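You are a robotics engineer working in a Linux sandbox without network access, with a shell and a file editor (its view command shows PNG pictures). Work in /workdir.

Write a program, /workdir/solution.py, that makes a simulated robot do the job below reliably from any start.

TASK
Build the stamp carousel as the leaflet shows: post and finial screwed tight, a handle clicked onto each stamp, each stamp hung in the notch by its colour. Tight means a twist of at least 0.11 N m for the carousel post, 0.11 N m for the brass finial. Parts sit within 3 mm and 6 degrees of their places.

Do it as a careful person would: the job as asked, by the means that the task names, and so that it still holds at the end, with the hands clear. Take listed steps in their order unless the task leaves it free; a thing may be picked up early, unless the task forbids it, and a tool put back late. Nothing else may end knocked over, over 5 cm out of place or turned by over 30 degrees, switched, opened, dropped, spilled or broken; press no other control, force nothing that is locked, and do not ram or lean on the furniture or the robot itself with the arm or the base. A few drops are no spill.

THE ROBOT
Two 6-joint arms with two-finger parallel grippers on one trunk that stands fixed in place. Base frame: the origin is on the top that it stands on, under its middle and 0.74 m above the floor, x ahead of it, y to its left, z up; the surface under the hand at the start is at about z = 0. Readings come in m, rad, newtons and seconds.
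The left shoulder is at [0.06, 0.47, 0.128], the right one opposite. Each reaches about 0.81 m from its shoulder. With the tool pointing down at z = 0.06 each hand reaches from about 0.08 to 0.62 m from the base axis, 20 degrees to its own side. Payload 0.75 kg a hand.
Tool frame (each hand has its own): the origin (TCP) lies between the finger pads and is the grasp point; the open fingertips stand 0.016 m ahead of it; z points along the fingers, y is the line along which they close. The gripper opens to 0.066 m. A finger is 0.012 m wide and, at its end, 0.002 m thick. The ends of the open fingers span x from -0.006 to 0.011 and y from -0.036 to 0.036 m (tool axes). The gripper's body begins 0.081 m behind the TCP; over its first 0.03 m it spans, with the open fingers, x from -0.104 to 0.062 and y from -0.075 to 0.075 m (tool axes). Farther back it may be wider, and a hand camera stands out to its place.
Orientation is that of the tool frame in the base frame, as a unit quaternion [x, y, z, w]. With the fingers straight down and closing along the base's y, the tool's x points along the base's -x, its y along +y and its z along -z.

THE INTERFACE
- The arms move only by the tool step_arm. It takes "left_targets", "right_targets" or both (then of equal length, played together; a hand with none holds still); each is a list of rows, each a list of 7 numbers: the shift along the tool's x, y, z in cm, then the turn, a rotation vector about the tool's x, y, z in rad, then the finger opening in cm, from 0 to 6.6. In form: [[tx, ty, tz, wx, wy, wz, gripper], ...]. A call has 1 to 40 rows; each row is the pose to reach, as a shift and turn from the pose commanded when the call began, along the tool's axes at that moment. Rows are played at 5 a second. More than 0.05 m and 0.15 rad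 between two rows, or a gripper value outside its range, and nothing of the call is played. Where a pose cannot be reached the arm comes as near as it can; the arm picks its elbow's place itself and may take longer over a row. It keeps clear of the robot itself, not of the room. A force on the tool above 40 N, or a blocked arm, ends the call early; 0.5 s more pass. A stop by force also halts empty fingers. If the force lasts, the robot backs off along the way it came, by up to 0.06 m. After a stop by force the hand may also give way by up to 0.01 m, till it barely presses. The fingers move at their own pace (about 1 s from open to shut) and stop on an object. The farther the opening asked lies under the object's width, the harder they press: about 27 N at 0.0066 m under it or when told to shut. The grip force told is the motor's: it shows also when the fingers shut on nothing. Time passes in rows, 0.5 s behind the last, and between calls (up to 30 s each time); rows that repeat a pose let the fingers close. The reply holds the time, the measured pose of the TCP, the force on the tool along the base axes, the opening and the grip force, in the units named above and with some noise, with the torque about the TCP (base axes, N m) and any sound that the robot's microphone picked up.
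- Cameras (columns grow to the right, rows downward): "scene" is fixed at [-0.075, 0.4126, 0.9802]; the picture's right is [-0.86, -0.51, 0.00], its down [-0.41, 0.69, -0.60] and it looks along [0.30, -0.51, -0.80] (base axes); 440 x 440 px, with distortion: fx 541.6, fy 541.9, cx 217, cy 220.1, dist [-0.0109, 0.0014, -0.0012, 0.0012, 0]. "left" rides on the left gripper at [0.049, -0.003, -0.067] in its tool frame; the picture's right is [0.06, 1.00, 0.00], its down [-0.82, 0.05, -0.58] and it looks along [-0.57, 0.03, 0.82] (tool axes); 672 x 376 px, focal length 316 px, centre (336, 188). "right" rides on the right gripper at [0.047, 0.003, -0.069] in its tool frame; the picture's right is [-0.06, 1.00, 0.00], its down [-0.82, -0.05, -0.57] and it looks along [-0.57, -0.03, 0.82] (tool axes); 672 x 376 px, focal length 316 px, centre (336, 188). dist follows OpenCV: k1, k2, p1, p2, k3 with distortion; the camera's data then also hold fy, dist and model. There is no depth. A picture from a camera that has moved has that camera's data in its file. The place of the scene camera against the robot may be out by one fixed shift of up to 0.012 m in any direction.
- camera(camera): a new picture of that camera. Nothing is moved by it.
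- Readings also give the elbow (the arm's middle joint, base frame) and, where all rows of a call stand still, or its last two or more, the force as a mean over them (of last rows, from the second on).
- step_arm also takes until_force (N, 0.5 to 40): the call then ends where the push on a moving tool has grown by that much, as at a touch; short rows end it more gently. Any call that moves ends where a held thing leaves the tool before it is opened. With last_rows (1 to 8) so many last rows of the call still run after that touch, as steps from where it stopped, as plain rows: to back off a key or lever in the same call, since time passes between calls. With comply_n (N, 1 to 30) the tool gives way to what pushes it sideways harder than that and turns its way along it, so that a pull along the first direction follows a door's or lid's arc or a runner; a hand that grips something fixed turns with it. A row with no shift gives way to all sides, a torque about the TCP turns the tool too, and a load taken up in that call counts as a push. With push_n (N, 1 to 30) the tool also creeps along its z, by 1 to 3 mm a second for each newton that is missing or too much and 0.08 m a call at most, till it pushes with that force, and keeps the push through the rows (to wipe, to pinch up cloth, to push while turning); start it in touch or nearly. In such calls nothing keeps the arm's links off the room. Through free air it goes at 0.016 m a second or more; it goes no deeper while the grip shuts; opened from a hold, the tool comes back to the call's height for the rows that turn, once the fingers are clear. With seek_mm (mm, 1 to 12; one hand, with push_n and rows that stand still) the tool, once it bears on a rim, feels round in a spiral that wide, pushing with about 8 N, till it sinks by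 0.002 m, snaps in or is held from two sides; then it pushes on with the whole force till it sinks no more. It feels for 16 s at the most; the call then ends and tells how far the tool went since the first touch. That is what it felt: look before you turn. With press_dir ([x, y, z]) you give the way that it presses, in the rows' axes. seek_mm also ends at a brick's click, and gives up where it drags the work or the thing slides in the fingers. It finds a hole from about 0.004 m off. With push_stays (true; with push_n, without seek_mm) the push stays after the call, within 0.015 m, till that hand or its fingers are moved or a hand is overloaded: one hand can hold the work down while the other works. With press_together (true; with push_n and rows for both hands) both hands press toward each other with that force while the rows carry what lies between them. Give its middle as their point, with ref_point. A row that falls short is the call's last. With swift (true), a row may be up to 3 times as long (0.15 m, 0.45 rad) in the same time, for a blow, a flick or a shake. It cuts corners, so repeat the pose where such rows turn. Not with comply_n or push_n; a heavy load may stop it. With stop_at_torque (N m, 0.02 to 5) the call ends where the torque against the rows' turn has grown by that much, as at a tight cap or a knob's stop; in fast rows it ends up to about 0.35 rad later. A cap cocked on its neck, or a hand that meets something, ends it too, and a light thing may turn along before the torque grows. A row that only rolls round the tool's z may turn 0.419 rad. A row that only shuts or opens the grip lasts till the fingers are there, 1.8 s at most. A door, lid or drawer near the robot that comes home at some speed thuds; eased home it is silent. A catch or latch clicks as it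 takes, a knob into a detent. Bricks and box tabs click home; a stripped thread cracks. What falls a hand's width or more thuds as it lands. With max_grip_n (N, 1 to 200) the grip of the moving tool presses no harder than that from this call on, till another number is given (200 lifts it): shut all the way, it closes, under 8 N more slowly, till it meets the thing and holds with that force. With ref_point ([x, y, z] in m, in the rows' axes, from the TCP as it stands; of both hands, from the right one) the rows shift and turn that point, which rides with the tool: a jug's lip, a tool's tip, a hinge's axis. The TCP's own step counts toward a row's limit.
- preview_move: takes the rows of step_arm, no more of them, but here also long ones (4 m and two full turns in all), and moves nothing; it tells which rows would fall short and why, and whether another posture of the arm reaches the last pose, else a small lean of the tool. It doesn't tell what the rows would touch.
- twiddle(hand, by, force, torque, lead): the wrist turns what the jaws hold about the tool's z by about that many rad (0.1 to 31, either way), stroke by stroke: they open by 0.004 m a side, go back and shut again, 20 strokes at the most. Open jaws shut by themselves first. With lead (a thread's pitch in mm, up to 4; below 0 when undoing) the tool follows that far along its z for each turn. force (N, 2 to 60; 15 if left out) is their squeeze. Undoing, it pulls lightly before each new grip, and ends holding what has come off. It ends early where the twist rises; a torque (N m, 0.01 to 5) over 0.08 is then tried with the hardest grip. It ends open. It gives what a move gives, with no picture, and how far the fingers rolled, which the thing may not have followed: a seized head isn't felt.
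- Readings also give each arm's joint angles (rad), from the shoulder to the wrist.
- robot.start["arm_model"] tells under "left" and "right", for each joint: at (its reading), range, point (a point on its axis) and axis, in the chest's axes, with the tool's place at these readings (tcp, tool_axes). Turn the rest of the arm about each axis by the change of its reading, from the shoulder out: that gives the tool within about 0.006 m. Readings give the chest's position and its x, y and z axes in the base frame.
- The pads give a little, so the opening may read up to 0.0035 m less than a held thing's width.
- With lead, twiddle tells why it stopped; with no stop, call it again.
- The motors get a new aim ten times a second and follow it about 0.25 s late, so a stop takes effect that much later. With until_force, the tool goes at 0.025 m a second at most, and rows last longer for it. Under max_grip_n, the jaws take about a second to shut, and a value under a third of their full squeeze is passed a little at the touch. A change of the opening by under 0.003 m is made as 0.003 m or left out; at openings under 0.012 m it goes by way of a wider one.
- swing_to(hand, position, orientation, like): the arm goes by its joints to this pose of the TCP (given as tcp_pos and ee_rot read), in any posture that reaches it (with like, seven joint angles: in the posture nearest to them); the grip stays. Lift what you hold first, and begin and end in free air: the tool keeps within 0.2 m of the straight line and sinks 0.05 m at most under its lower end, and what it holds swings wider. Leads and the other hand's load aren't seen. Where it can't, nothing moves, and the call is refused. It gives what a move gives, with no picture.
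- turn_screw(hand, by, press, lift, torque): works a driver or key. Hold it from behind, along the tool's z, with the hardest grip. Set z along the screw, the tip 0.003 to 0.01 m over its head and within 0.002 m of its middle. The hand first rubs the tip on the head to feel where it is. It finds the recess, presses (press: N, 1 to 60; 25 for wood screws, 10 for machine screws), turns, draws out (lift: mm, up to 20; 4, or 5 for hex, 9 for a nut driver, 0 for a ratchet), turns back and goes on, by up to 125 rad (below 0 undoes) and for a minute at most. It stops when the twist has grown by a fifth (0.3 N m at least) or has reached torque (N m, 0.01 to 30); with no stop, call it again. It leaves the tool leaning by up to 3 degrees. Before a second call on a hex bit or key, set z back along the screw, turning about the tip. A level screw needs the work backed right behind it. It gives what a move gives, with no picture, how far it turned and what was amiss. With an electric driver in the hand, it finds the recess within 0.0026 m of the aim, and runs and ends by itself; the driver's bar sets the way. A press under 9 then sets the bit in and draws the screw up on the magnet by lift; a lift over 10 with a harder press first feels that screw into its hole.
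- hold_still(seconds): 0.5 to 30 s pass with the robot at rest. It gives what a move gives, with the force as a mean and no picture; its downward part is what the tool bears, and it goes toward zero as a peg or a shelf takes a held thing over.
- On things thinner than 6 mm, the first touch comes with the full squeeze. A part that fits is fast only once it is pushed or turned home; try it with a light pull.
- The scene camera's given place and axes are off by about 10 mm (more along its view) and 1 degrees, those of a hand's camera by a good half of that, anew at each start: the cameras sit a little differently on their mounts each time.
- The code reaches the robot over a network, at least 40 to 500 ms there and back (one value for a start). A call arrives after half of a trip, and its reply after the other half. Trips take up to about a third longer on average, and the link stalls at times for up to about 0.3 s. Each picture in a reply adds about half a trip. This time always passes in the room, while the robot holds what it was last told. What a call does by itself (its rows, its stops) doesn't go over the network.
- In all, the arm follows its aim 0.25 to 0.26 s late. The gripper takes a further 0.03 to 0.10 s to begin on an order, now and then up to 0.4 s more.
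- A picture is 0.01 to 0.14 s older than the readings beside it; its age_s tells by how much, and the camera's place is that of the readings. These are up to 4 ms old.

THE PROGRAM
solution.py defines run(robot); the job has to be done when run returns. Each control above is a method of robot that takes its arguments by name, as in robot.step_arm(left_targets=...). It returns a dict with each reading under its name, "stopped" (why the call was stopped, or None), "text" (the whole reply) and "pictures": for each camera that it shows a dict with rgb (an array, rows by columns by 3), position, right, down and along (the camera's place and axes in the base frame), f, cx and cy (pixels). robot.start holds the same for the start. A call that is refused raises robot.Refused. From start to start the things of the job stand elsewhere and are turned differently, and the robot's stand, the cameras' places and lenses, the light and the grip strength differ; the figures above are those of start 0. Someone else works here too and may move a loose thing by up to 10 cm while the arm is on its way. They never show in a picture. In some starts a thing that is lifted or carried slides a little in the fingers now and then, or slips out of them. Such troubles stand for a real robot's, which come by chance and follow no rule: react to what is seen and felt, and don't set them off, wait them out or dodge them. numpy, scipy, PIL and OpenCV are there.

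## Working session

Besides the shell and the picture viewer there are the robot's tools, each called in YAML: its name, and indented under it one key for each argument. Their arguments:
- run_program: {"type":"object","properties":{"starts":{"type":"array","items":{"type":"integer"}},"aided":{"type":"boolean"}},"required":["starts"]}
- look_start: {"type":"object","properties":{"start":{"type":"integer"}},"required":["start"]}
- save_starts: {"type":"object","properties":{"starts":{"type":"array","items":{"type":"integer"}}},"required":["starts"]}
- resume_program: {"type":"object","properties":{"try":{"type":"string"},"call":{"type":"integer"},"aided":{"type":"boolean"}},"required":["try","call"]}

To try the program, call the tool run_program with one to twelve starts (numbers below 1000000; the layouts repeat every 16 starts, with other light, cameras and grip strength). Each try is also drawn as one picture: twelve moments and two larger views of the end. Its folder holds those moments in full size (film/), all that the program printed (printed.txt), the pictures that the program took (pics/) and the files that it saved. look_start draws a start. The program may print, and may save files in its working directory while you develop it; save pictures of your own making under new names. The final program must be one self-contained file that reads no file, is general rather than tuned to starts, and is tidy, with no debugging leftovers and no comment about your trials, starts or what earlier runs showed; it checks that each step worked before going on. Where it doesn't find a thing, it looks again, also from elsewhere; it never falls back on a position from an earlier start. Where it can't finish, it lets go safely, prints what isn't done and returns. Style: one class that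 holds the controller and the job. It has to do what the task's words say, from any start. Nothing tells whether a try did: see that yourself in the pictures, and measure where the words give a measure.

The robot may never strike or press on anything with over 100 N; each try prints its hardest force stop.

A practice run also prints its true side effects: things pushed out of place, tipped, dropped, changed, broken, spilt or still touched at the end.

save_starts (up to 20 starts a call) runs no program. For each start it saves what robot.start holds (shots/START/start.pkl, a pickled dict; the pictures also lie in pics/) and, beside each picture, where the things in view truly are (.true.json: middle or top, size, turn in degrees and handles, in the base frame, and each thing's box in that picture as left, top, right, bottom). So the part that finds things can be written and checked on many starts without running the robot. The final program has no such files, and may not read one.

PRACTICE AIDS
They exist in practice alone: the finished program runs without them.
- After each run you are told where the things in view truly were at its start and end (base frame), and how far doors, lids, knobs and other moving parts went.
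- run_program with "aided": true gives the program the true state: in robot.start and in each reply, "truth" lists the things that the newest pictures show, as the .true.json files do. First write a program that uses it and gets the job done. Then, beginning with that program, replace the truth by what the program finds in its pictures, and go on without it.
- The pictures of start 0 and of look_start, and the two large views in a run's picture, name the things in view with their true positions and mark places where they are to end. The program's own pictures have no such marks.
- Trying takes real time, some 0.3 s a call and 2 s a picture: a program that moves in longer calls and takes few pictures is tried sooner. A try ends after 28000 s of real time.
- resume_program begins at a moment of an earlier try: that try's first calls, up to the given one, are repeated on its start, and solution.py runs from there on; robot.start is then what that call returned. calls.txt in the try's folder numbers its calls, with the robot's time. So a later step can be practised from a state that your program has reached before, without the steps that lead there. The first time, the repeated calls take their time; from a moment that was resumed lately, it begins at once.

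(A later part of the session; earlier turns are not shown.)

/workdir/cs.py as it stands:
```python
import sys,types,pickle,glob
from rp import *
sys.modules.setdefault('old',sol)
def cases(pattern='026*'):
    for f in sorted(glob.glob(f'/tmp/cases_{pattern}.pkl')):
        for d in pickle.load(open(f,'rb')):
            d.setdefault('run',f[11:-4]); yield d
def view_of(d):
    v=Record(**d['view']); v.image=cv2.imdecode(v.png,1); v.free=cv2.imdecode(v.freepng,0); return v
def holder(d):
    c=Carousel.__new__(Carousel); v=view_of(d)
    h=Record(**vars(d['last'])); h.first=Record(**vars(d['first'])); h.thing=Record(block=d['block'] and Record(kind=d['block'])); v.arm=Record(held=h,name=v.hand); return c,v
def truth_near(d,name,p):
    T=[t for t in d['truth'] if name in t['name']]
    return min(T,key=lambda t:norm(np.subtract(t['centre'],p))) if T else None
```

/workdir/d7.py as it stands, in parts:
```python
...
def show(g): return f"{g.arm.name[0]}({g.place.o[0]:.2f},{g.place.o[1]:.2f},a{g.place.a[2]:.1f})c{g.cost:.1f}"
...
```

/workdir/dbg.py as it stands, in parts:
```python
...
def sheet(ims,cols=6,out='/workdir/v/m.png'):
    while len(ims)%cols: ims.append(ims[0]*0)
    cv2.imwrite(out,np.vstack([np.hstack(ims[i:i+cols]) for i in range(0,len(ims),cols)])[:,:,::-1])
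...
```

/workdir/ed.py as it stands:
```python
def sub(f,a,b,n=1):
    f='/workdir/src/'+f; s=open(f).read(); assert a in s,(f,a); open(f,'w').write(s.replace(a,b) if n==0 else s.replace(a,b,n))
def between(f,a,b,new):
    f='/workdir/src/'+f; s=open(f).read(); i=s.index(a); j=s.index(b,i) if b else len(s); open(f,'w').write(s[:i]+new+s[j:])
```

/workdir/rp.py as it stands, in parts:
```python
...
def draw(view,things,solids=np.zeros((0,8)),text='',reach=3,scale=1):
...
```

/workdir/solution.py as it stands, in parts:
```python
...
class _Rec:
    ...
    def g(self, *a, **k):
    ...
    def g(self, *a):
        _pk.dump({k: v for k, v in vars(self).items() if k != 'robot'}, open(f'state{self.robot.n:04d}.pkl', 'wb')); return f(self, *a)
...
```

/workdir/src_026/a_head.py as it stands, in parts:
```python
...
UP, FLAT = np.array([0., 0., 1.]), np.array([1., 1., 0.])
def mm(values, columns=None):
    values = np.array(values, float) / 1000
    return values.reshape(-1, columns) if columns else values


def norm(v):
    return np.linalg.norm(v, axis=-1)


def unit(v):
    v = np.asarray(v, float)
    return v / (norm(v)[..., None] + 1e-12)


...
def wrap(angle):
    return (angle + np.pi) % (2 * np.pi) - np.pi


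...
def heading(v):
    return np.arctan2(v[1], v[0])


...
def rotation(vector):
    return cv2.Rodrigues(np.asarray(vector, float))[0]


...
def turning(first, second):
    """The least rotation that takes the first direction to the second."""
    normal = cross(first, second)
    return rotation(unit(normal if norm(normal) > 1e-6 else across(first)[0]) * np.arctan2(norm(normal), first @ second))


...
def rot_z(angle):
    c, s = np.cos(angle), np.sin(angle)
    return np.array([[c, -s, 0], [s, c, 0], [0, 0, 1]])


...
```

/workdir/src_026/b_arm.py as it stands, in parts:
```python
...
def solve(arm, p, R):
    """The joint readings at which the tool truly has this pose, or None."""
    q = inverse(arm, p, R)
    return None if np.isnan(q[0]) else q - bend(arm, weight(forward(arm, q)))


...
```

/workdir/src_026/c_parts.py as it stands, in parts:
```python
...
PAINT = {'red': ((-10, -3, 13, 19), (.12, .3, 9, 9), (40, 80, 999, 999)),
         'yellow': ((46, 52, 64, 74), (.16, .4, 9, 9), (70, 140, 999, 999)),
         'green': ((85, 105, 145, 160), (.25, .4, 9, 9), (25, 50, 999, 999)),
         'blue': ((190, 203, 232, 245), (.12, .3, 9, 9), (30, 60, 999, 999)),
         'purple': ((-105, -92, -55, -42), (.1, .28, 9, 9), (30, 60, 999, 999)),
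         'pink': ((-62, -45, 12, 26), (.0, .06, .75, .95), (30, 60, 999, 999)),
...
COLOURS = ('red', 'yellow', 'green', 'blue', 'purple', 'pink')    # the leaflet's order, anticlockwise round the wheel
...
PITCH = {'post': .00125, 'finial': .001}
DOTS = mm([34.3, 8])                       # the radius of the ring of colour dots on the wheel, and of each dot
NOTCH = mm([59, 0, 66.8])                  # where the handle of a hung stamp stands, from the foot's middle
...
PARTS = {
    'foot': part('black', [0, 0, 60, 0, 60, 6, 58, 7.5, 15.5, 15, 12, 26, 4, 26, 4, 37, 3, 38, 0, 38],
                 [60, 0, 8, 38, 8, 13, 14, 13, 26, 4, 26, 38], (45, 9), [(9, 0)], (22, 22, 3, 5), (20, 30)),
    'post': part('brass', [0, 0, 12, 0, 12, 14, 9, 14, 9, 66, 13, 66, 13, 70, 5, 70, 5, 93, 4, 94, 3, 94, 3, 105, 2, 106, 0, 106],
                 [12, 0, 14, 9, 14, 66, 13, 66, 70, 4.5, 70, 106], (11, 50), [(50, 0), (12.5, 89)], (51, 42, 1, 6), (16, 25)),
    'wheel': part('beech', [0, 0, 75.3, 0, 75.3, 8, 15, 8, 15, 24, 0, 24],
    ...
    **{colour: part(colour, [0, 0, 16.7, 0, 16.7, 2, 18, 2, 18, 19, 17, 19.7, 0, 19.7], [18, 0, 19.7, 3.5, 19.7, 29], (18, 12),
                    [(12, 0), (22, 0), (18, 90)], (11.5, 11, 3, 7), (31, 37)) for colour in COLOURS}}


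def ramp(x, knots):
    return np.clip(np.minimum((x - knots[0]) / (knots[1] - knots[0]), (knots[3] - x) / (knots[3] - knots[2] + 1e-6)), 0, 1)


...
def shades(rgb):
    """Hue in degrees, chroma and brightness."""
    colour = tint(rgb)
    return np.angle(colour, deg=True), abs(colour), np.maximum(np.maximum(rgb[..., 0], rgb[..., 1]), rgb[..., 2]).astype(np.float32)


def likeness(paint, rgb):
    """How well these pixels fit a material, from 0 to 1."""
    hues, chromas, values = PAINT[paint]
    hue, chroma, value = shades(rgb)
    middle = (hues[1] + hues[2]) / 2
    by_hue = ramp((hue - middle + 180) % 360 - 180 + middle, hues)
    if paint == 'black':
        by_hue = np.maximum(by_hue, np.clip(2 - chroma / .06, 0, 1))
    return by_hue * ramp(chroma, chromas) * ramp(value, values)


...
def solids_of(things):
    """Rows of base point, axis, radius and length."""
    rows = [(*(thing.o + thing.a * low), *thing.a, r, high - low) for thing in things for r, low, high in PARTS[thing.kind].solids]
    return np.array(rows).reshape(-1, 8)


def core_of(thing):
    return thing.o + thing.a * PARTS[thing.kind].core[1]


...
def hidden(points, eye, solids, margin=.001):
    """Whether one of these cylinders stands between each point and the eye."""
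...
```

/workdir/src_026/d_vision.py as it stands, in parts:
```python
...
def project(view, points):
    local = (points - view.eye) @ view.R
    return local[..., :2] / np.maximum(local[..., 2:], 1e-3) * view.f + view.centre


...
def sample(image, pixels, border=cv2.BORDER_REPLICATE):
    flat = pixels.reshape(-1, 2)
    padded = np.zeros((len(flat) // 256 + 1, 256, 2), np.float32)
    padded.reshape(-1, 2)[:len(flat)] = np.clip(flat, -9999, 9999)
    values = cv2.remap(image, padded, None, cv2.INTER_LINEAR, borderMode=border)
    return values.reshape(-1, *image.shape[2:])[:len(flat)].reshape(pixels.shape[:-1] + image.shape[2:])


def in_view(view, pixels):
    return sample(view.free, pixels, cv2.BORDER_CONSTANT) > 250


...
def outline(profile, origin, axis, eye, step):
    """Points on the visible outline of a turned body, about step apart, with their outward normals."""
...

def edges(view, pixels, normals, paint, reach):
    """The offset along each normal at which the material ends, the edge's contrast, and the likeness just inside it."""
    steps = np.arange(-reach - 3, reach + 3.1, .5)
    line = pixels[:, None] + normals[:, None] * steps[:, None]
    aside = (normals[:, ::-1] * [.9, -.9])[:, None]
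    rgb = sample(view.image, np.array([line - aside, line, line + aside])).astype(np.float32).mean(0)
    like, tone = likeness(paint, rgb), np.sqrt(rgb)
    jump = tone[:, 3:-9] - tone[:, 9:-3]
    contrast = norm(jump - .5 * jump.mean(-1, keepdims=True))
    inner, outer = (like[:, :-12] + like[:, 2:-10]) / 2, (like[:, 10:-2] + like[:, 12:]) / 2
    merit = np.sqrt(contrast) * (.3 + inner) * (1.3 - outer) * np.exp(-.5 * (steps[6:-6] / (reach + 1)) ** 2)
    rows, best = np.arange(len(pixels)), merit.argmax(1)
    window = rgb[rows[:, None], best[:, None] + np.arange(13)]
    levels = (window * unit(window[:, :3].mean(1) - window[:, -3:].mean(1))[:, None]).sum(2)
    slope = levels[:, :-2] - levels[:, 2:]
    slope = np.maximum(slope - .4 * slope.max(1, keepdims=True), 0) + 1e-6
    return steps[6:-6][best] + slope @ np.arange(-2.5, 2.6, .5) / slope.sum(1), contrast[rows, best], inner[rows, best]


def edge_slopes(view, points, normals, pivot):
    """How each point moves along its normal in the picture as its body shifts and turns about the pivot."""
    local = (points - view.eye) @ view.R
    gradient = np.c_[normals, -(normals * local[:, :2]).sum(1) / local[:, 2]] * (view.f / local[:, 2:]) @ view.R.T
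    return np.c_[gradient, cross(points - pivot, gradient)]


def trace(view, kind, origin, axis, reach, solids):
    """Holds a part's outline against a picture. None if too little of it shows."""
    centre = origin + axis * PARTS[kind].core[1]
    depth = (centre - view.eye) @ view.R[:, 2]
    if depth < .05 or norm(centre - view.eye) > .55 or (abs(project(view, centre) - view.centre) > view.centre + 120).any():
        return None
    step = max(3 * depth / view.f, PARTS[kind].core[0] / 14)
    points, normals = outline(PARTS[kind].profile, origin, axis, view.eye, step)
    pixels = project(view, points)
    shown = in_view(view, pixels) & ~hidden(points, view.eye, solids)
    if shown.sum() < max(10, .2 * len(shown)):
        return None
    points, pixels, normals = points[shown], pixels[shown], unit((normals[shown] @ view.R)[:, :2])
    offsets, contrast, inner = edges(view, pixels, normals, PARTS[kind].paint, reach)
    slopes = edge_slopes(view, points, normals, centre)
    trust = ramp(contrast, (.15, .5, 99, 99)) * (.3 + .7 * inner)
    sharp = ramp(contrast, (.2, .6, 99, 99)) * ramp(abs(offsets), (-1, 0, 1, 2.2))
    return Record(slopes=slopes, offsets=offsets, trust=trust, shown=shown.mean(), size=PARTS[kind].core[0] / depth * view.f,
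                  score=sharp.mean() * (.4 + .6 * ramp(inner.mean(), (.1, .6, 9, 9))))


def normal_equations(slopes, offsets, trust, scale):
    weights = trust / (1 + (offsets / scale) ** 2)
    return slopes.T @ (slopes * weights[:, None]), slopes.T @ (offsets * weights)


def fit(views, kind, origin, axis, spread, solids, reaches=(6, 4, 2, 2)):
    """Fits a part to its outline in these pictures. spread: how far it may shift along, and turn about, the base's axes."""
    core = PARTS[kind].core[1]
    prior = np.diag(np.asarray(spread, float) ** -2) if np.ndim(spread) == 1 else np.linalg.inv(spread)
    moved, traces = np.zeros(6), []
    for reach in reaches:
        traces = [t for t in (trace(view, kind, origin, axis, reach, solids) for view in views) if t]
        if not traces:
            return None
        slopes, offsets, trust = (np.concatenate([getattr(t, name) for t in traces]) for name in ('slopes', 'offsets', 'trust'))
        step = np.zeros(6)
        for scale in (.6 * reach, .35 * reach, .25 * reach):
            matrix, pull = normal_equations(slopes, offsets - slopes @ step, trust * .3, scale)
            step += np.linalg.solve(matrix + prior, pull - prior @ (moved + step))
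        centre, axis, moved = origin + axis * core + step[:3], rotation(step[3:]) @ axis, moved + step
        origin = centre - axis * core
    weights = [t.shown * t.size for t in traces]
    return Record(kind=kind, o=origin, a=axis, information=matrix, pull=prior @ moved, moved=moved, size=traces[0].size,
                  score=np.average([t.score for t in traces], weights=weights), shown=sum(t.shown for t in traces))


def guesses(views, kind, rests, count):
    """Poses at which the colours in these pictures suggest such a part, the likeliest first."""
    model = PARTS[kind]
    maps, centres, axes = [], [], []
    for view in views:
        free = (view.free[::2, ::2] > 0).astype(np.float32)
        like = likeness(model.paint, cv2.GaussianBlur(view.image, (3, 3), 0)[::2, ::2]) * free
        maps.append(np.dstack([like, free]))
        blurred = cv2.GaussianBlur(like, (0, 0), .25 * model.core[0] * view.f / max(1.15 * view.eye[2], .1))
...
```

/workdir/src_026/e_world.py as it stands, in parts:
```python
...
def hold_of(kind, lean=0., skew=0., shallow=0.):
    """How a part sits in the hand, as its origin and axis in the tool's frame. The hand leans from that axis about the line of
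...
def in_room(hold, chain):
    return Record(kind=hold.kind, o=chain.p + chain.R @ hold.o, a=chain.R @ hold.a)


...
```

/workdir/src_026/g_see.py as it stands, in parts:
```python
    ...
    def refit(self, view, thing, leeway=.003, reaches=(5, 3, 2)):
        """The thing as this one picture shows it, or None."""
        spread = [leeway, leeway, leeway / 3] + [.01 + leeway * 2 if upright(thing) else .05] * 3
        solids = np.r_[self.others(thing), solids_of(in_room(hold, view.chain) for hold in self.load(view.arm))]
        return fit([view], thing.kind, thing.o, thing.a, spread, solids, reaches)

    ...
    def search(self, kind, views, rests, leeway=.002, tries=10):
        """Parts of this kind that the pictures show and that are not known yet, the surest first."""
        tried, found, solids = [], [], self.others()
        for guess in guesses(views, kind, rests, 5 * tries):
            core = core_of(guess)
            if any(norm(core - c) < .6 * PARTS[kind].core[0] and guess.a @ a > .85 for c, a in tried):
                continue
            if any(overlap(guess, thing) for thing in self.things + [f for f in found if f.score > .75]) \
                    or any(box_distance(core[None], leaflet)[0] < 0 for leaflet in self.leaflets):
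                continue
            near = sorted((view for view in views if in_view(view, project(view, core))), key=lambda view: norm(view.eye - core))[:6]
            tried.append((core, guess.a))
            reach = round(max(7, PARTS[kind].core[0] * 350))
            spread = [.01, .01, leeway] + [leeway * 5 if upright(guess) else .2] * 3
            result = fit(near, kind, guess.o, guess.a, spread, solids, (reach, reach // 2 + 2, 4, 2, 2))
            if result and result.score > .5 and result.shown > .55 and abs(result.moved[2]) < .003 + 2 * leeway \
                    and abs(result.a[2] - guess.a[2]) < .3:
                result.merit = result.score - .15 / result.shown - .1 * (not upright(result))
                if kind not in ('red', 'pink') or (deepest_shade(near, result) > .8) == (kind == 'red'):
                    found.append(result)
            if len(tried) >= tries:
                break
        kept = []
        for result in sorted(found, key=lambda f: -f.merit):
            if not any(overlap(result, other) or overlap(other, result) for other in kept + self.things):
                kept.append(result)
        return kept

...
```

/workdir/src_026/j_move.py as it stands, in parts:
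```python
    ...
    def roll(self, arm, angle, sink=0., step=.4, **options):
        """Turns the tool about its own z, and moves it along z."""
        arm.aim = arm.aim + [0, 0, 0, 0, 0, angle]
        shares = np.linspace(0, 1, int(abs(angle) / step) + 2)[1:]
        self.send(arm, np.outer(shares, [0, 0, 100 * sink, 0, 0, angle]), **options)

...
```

```bash
cd /workdir; export OMP_NUM_THREADS=1 OPENBLAS_NUM_THREADS=1; python3 - <<'E'
from ed import *
# ---- likeness / edges
sub('c_parts.py','''def likeness(paint, rgb):
    """How well these pixels fit a material, from 0 to 1."""
    hues, chromas, values = PAINT[paint]
    hue, chroma, value = shades(rgb)
    middle = (hues[1] + hues[2]) / 2
    by_hue = ramp((hue - middle + 180) % 360 - 180 + middle, hues)
''','''def likeness(paint, rgb, leeway=0):
    """How well these pixels fit a material, from 0 to 1. Dark ones, which take on the hue of what lies near, are given leeway."""
    hues, chromas, values = PAINT[paint]
    hue, chroma, value = shades(rgb)
    middle = (hues[1] + hues[2]) / 2
    off = (hue - middle + 180) % 360 - 180
    by_hue = ramp(middle + off - np.sign(off) * np.minimum(abs(off), leeway * ramp(value, (-1, 0, 100, 170))), hues)
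''')
between('d_vision.py','def edges(','def edge_slopes','''def edges(view, pixels, normals, paint, reach):
    """The offset along each normal at which the material ends, the edge's contrast, and the likeness just inside it."""
    steps = np.arange(-reach - 3, reach + 3.1, .5)
    line = pixels[:, None] + normals[:, None] * steps[:, None]
    aside = (normals[:, ::-1] * [.9, -.9])[:, None]
    rgb = sample(view.image, np.array([line - aside, line, line + aside])).astype(np.float32).mean(0)
    like, tone = likeness(paint, rgb, 22), np.sqrt(rgb)
    jump = tone[:, 3:-9] - tone[:, 9:-3]
    contrast = norm(jump - .5 * jump.mean(-1, keepdims=True))
    inner, outer = (like[:, :-12] + like[:, 2:-10]) / 2, (like[:, 10:-2] + like[:, 12:]) / 2
    merit = contrast ** .75 * (.3 + inner) * (1.3 - outer) * np.exp(-.5 * (steps[6:-6] / (reach + 1)) ** 2)
    rows, best = np.arange(len(pixels)), merit.argmax(1)
    window = rgb[rows[:, None], best[:, None] + np.arange(13)]
    levels = (window * unit(window[:, :3].mean(1) - window[:, -3:].mean(1))[:, None]).sum(2)
    slope = levels[:, :-2] - levels[:, 2:]
    slope = np.maximum(slope - .4 * slope.max(1, keepdims=True), 0) + 1e-6
    offsets = steps[6:-6][best] + slope @ np.arange(-2.5, 2.6, .5) / slope.sum(1)
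    return offsets, contrast[rows, best], likeness(paint, window[:, [0, 2]]).mean(1)


''')
between('d_vision.py','def trace(','def normal_equations','''def trace(view, piece, pivot, reach, solids):
    """Holds a part's outline against a picture. None if too little of it shows."""
    model, centre = PARTS[piece.kind], core_of(piece)
    depth = (centre - view.eye) @ view.R[:, 2]
    if depth < .05 or norm(centre - view.eye) > .55 or (abs(project(view, centre) - view.centre) > view.centre + 120).any():
        return None
    points, normals = outline(model.profile, piece.o, piece.a, view.eye, max(3 * depth / view.f, model.core[0] / 14))
    pixels = project(view, points)
    shown = in_view(view, pixels) & ~hidden(points, view.eye, solids)
    if shown.sum() < max(10, .2 * len(shown)):
        return None
    points, pixels, normals = points[shown], pixels[shown], unit((normals[shown] @ view.R)[:, :2])
    offsets, contrast, inner = edges(view, pixels, normals, model.paint, reach)
    sharp = ramp(contrast, (.2, .6, 99, 99)) * ramp(abs(offsets), (-1, 0, 1, 2.2))
    return Record(slopes=edge_slopes(view, points, normals, pivot), offsets=offsets, shown=shown.mean(), size=model.core[0] / depth * view.f,
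                  trust=ramp(contrast, (.15, .5, 99, 99)) * (.3 + .7 * inner),
                  score=sharp.mean() * (.4 + .6 * ramp(inner.mean(), (.1, .6, 9, 9))))


''')
between('d_vision.py','def fit(','def guesses','''def shifted(piece, pivot, step):
    turn = rotation(step[3:])
    return Record(kind=piece.kind, o=pivot + step[:3] + turn @ (piece.o - pivot), a=turn @ piece.a)


def fit(views, pieces, spread, solids, reaches=(6, 4, 2, 2)):
    """Fits a part, and the pieces that move with it, to their outlines in these pictures.
    spread: how far it may shift along, and turn about, the base's axes; solids: what may hide it."""
    prior = np.diag(np.asarray(spread, float) ** -2) if np.ndim(spread) == 1 else np.linalg.inv(spread)
    moved, traces = np.zeros(6), []
    for reach in reaches:
        pivot = core_of(pieces[0])
        traces = [t for piece in pieces for blinds in [np.r_[solids, solids_of(other for other in pieces if other is not piece)]]
                  for t in (trace(view, piece, pivot, reach, blinds) for view in views) if t]
        if not traces:
            return None
        slopes, offsets, trust = (np.concatenate([getattr(t, name) for t in traces]) for name in ('slopes', 'offsets', 'trust'))
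        step = np.zeros(6)
        for scale in (.6 * reach, .35 * reach, .25 * reach):
            matrix, pull = normal_equations(slopes, offsets - slopes @ step, trust * .3, scale)
            step += np.linalg.solve(matrix + prior, pull - prior @ (moved + step))
        pieces, moved = [shifted(piece, pivot, step) for piece in pieces], moved + step
    return Record(**vars(pieces[0]), pieces=pieces, information=matrix, pull=prior @ moved, moved=moved, size=traces[0].size,
                  score=np.average([t.score for t in traces], weights=[t.shown * t.size for t in traces]), shown=sum(t.shown for t in traces))


def fit_wheel(view, wheel, spread, solids):
    """Fits the wheel by its hub and its colour dots, which also tell how it is turned. None if they don't show."""
    hub, frame = Record(kind='hub', o=wheel.o, a=wheel.a), turning(UP, wheel.a)
    ring = np.array([wheel.o + frame @ rot_z(angle) @ DOT for angle in np.arange(72) * np.pi / 36])
    pixels = project(view, ring)
    rgb, shown = sample(view.image, pixels), in_view(view, pixels) & ~hidden(ring, view.eye, np.r_[solids, solids_of([hub])])
    votes = sum(np.roll(likeness(colour, rgb) * shown, -12 * k) for k, colour in enumerate(COLOURS))
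    votes = sum(np.roll(votes, k) * (3 - abs(k)) for k in range(-2, 3)) / 9
    dots = [Record(kind=colour + ' dot', o=ring[(votes.argmax() + 12 * k) % 72], a=wheel.a) for k, colour in enumerate(COLOURS)]
    found = votes.max() > .8 and fit([view], [hub] + dots, spread, solids, (14, 8, 5, 3, 2))
    if found:
        found.kind, found.yaw = 'wheel', heading(found.pieces[1].o - found.o)
    return found or None


''')
sub('c_parts.py',"DOTS = mm([34.3, 8])                       # the radius of the ring of colour dots on the wheel, and of each dot",
"DOT = mm([34.3, 0, 6])                     # where the middle of a colour dot lies on the wheel")
sub('c_parts.py','''                    [(12, 0), (22, 0), (18, 90)], (11.5, 11, 3, 7), (31, 37)) for colour in COLOURS}}
''','''                    [(12, 0), (22, 0), (18, 90)], (11.5, 11, 3, 7), (31, 37)) for colour in COLOURS},
    'hub': Record(paint='beech', profile=mm([0, 6, 15, 6, 15, 24, 0, 24], 2), solids=mm([15, 6, 24], 3), core=mm([15, 6])),
    **{colour + ' dot': Record(paint=colour, profile=mm([0, -.01, 8, -.01, 8, 0, 0, 0], 2), solids=[], core=mm([8, 0])) for colour in COLOURS}}
''')
sub('g_see.py',"result = fit(near, kind, guess.o, guess.a, spread, solids,","result = fit(near, [guess], spread, solids,")
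sub('g_see.py',"return fit([view], thing.kind, thing.o, thing.a, spread, solids, reaches)","return fit([view], [thing], spread, solids, reaches)")
E
python3 build.py; cat > e3.py <<'E'
from cs import *
ims=[]; last=None
for d in cases():
    if d['what']=='hold' and d['first'].kind=='wheel':
        v=view_of(d); frame=np.kron(np.eye(2),v.chain.R); g=in_room(d['last'],v.chain); g0=Record(kind='wheel',o=v.chain.p+v.chain.R@hold_of('wheel').o,a=-v.chain.R[:,2])
        r=fit_wheel(v,g0,frame*np.square([.003,.001,.003,.03,.1,.3])@frame.T,np.zeros((0,8))); t=truth_near(d,'wheel',g.o)
        if d['n']%3==0 or not last or d['n']-last>12: print(d['run'][-1],d['n'],'hold',r and f"{(r.o+r.a*.012-t['centre'])*1e3} old {(d['result'].o+UP*.012-t['centre'])*1e3} tilt {np.degrees(np.arccos(r.a[2])):.1f}/{t['tilt']} yaw {wrap(r.yaw-np.radians(t['yaw']-90))*57.3:.1f} s{r.score:.2f} v{r.shown:.1f} inhand {(r.o+r.a*.017-v.chain.p)@v.chain.R*1e3}")
        if not last or abs(d['n']-last)>12: ims.append(draw(v,r.pieces,text=str(d['n'])))
        last=d['n']
    if d['what']=='spot' and d['thing'].kind=='wheel':
        v=view_of(d); S=np.r_[solids_of(d['things']),solids_of(in_room(h,v.chain) for h in d['held'])]
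        r=fit_wheel(v,d['thing'],[.003,.003,.0015,.01,.01,.3],S); t=truth_near(d,'wheel',d['thing'].o)
        if d['n']%3==0 or d['result'] is None: print(d['run'][-1],d['n'],'spot',[h.kind for h in d['held']],r and f"{(r.o+r.a*.012-t['centre'])*1e3} old {((d['result'] or d['thing']).o+UP*.012-t['centre'])*1e3} yaw {wrap(r.yaw-np.radians(t['yaw']-90))*57.3:.1f} s{r.score:.2f} v{r.shown:.1f}")
        if d['result'] is None and r: ims.append(draw(v,r.pieces,S,text=str(d['n'])))
print(len(ims)); sheet([cv2.resize(i,None,fx=.66,fy=.66,interpolation=cv2.INTER_AREA) for i in ims[::2][:12]],3)
E
python3 e3.py
```

```text
0 108 hold [ 4.8 -1.1 -0.4] old [ 4.1 -2.7 -1.9] tilt 0.4/0 yaw -0.5 s0.97 v4.1 inhand [ 2.5 -0.1  8.8]
0 114 hold [ 4.9 -1.5  0.3] old [ 6.2 -3.  -4.5] tilt 0.7/1 yaw 0.0 s0.96 v4.1 inhand [ 2.5 -0.1  8.8]
0 126 hold [ 4.4 -1.3  0.1] old [ 6.2 -3.7 -4.5] tilt 0.2/0 yaw -0.3 s0.99 v4.4 inhand [ 2.7 -0.1  8.2]
0 132 hold [ 4.9 -1.6  0.1] old [ 7.4 -4.8 -4.3] tilt 3.9/4 yaw 0.0 s0.99 v4.4 inhand [ 2.9 -0.1  7.9]
0 138 hold [ 4.4 -1.4 -0.2] old [ 6.4 -4.  -4.7] tilt 1.6/2 yaw -0.1 s0.98 v4.4 inhand [ 2.9 -0.   7.9]
0 144 hold [ 4.  -1.5 -0.3] old [ 6.1 -4.  -4.4] tilt 2.4/2 yaw -0.1 s0.98 v4.4 inhand [ 2.9 -0.1  7.8]
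0 150 hold [ 4.5 -1.7 -0.5] old [ 6.5 -4.  -4.7] tilt 1.9/2 yaw -0.2 s0.98 v4.4 inhand [ 2.9 -0.   7.8]
0 156 hold [ 3.9 -1.4  0.3] old [ 6.5 -4.7 -4.2] tilt 6.5/7 yaw -0.2 s0.97 v4.6 inhand [ 3.3 -0.   7.4]
0 162 hold [ 3.9 -1.1 -0.1] old [ 5.6 -3.3 -4.9] tilt 1.3/1 yaw -0.0 s0.92 v4.6 inhand [ 3.3 -0.1  7.4]
0 174 hold [ 3.8 -1.5 -0.4] old [ 5.6 -3.8 -5.1] tilt 2.0/2 yaw -0.3 s0.92 v4.6 inhand [ 3.3 -0.1  7.4]
0 180 hold [ 4.  -1.2  0.3] old [ 5.6 -3.4 -4.5] tilt 1.6/2 yaw 0.1 s0.91 v4.6 inhand [ 3.3 -0.1  7.4]
0 186 hold [ 4.4 -0.7  0.4] old [ 6.1 -2.8 -4.4] tilt 1.3/1 yaw -0.9 s0.92 v4.6 inhand [ 3.3 -0.1  7.4]
0 192 hold [ 4.  -0.9 -0.3] old [ 5.7 -3.  -5. ] tilt 1.5/2 yaw 0.2 s0.91 v4.6 inhand [ 3.3 -0.1  7.4]
0 198 hold [ 4.2 -1.2 -0. ] old [ 6.2 -3.4 -4.8] tilt 2.7/3 yaw -0.0 s0.94 v4.6 inhand [ 3.4 -0.1  7.3]
0 204 hold [ 4.  -1.1 -0.5] old [ 5.4 -3.  -5.3] tilt 1.3/1 yaw 0.2 s0.94 v4.6 inhand [ 3.4 -0.1  7.3]
0 216 hold [ 3.8 -1.   0.5] old [ 5.4 -2.7 -4.4] tilt 1.1/1 yaw -0.8 s0.94 v4.6 inhand [ 3.4 -0.1  7.2]
0 235 hold [ 4.2 -1.4 -0.6] old [ 3.5 -2.4 -2. ] tilt 0.2/0 yaw -0.6 s0.94 v4.2 inhand [ 2.  -0.1 10.7]
0 237 hold [ 4.9 -1.1 -0.5] old [ 4.2 -2.2 -1.8] tilt 0.8/1 yaw -0.8 s0.96 v4.2 inhand [ 2.  -0.1 10.7]
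0 249 hold [ 4.2 -1.  -0. ] old [ 4.5 -1.5 -5.1] tilt 1.3/1 yaw 0.1 s0.94 v4.3 inhand [ 2.  -0.   8.9]
0 255 hold [ 4.4 -0.8 -0.6] old [ 6.1 -2.6 -5.4] tilt 0.9/1 yaw -0.8 s0.99 v4.3 inhand [ 2.  -0.   8.9]
0 270 hold [ 4.9 -1.1 -0.3] old [ 7.6 -3.1 -4.4] tilt 1.7/2 yaw 0.0 s0.99 v4.3 inhand [2.1 0.  8. ]
0 285 hold [ 4.2 -0.7  0.2] old [ 6.6 -2.8 -4.1] tilt 1.9/2 yaw 0.2 s0.97 v4.4 inhand [2.5 0.  7. ]
0 294 hold [ 4.3 -1.5 -1. ] old [ 6.9 -3.6 -5.1] tilt 3.2/3 yaw -0.6 s0.97 v4.4 inhand [ 2.7 -0.   6.8]
0 300 hold [ 4.5 -0.8 -0.4] old [ 7.  -3.1 -5.1] tilt 1.8/2 yaw -0.4 s0.97 v4.4 inhand [2.7 0.  6.8]
0 309 hold [ 4.1 -1.   0. ] old [ 6.7 -3.2 -4.7] tilt 2.0/2 yaw -0.6 s0.96 v4.5 inhand [ 2.7 -0.   6.8]
0 315 hold [ 4.9 -0.4 -0.5] old [ 7.5 -2.7 -5.2] tilt 1.7/2 yaw -0.1 s0.96 v4.5 inhand [ 2.7 -0.   6.8]
0 324 hold [ 3.9 -1.3 -0.2] old [ 6.4 -3.6 -4.9] tilt 1.7/2 yaw 0.0 s0.97 v4.5 inhand [ 2.7 -0.   6.8]
0 333 hold [ 3.7 -0.5 -0.5] old [ 6.  -2.2 -4.8] tilt 2.0/2 yaw -0.3 s0.96 v4.5 inhand [ 2.8 -0.   6.7]
0 339 hold [ 4.2 -1.  -0.3] old [ 6.6 -3.1 -5.1] tilt 1.7/2 yaw -0.3 s0.96 v4.5 inhand [ 2.8 -0.   6.7]
0 351 hold [ 4.2 -0.8  0.4] old [ 6.6 -2.7 -4.4] tilt 1.7/2 yaw -0.6 s0.97 v4.5 inhand [ 2.7 -0.   6.7]
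0 366 spot ['finial'] [ 3.4 -0.4 -0.1] old [ 3.2 -1.1 -1.8] yaw -0.4 s0.87 v4.7
0 378 spot [] [ 3.6 -0.6 -0.3] old [ 3.2 -2.3 -1.8] yaw -0.7 s0.92 v3.7
0 432 spot [] [ 4.5 -1.  -0. ] old [ 5.3 -2.7 -1.4] yaw -0.5 s0.90 v4.2
0 444 spot [] [ 4.8 -0.2 -1. ] old [ 4.7 -1.3 -1.8] yaw -0.8 s0.96 v6.0
0 507 spot ['handle', 'red'] [ 3.5 -0.4 -0.4] old [ 4.4 -1.6 -1.9] yaw -0.7 s0.98 v3.6
0 539 spot ['handle', 'red'] [ 4.3 -0.2 -0. ] old [ 4.5 -1.   0. ] yaw -0.8 s0.97 v4.0
0 581 spot ['handle', 'red'] [ 4.2 -0.1 -0.3] old [ 4.7 -0.5  0. ] yaw -0.7 s0.99 v4.2
0 768 spot ['handle', 'green'] [ 4.4 -1.5 -0.1] old [ 4.7 -0.6  0. ] yaw -0.6 s1.00 v4.2
0 813 spot ['handle', 'green'] [ 4.3 -1.7  0.1] old [1.  0.5 0.3] yaw 0.1 s1.00 v4.3
0 840 spot ['handle', 'green'] [ 4.3 -1.6  0.2] old [ 4.2 -1.   0. ] yaw 0.1 s1.00 v4.1
0 1007 spot ['handle', 'purple'] [ 5.8 -0.7 -0. ] old [ 6.  -2.5 -0.5] yaw -0.8 s0.99 v4.2
0 1145 spot ['handle', 'pink'] [ 4.5 -0.3 -0.3] old [ 4.7 -1.6 -0.1] yaw -0.7 s0.92 v3.7
1 108 hold [ 0.6  1.3 -0.6] old [ 0.9  1.  -1.1] tilt 2.7/3 yaw -0.3 s0.98 v3.8 inhand [ 1.8 -0.2  8.3]
1 121 hold [ 0.6  0.6 -0.8] old [ 0.8  0.5 -1.3] tilt 2.0/2 yaw -0.4 s0.97 v3.8 inhand [ 1.7 -0.2  8.3]
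1 135 spot ['finial'] [ 0.7  2.1 -0.2] old [1.  2.  0.5] yaw -0.3 s0.95 v4.1
1 156 spot [] [ 0.7  1.6 -0.1] old [1.1 1.6 0.2] yaw -0.6 s0.92 v3.3
1 272 spot ['handle', 'red'] [1.4 0.7 0.7] old [1.2 1.  0.8] yaw -0.3 s0.95 v4.6
1 295 spot ['handle', 'red'] [1.1 0.5 0.4] old [-2.8  1.5  0. ] yaw -0.3 s0.90 v3.9
1 317 spot ['handle', 'red'] [1.8 0.9 0.9] old [-2.1  1.1  0. ] yaw -0.4 s0.93 v4.3
2 111 hold [-1.1 -5.1 -1.2] old [-1.2 -5.  -1. ] tilt 0.2/0 yaw -0.2 s0.99 v3.7 inhand [2.4 0.1 9.8]
2 117 hold [-0.  -4.  -1.5] old [-0.1 -3.8 -1.3] tilt 0.2/0 yaw -0.1 s0.98 v3.7 inhand [2.4 0.1 9.8]
2 141 spot ['finial'] [-1.2 -3.3 -0.6] old [-1.  -3.4  0.2] yaw -0.1 s0.89 v3.2
2 306 spot ['handle', 'red'] [ 0.1 -5.2 -1.1] old [-0.2 -4.1 -0.6] yaw -0.2 s0.88 v3.7
2 493 spot ['handle', 'yellow'] [ 0.2 -3.9 -1.1] old [-0.2 -3.6  0. ] yaw -0.1 s0.98 v4.6
2 605 spot ['handle', 'purple'] [-1.3 -3.7 -1.3] old [-0.3 -3.8 -0.6] yaw -0.1 s0.93 v4.8
2 631 spot ['handle', 'purple'] [-1.  -3.9 -0.8] old [-0.6 -3.7  0. ] yaw 0.1 s0.91 v3.7
2 674 spot ['handle', 'purple'] [-0.9 -3.9 -1.1] old [ 0.5 -4.8 -0.5] yaw 0.2 s0.92 v3.8
4 105 hold [11.2  1.4  0.2] old [11.3  1.6 -0.1] tilt 0.5/0 yaw -0.0 s0.98 v4.2 inhand [ 1.5 -0.   9.4]
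4 111 hold [12.1  1.4  0.3] old [12.2  1.5  0.7] tilt 2.5/2 yaw 0.5 s1.00 v4.2 inhand [ 1.5 -0.   9.4]
4 123 hold [11.8  1.  -0.2] old [11.4  1.3  0.2] tilt 0.4/0 yaw -0.0 s0.96 v4.2 inhand [ 1.4 -0.   9.3]
4 138 spot ['finial'] [10.4  1.2 -0.1] old [11.1  1.1  0.7] yaw -0.2 s0.92 v4.9
4 159 spot [] [10.1  0.6 -0.2] old [10.8  1.   0.3] yaw -0.3 s0.90 v4.1
4 177 spot [] [10.5  1.1  0.1] old [11.2  1.5  0.5] yaw 0.3 s0.89 v4.3
4 186 spot [] [10.6  1.1  0.4] old [11.4  1.5  0.8] yaw 0.4 s0.89 v4.3
4 204 spot [] [11.8  1.7 -0.4] old [11.3  1.6  0.3] yaw 0.2 s0.94 v3.7
4 290 spot ['handle', 'red'] [10.9 -0.2 -0.2] old [11.   0.9  0.1] yaw 0.6 s0.95 v2.7
4 363 spot ['handle', 'red'] [10.6  0.6 -0.4] old [11.4  1.3  0.1] yaw 0.9 s1.00 v2.0
4 369 spot [] [10.8  0.5 -1. ] old [11.8  1.3 -0.8] yaw 0.3 s0.96 v3.0
4 1037 spot ['handle', 'blue'] [11.7  2.3 -0. ] old [11.1  1.1 -0.3] yaw 0.4 s0.95 v3.5
23
```

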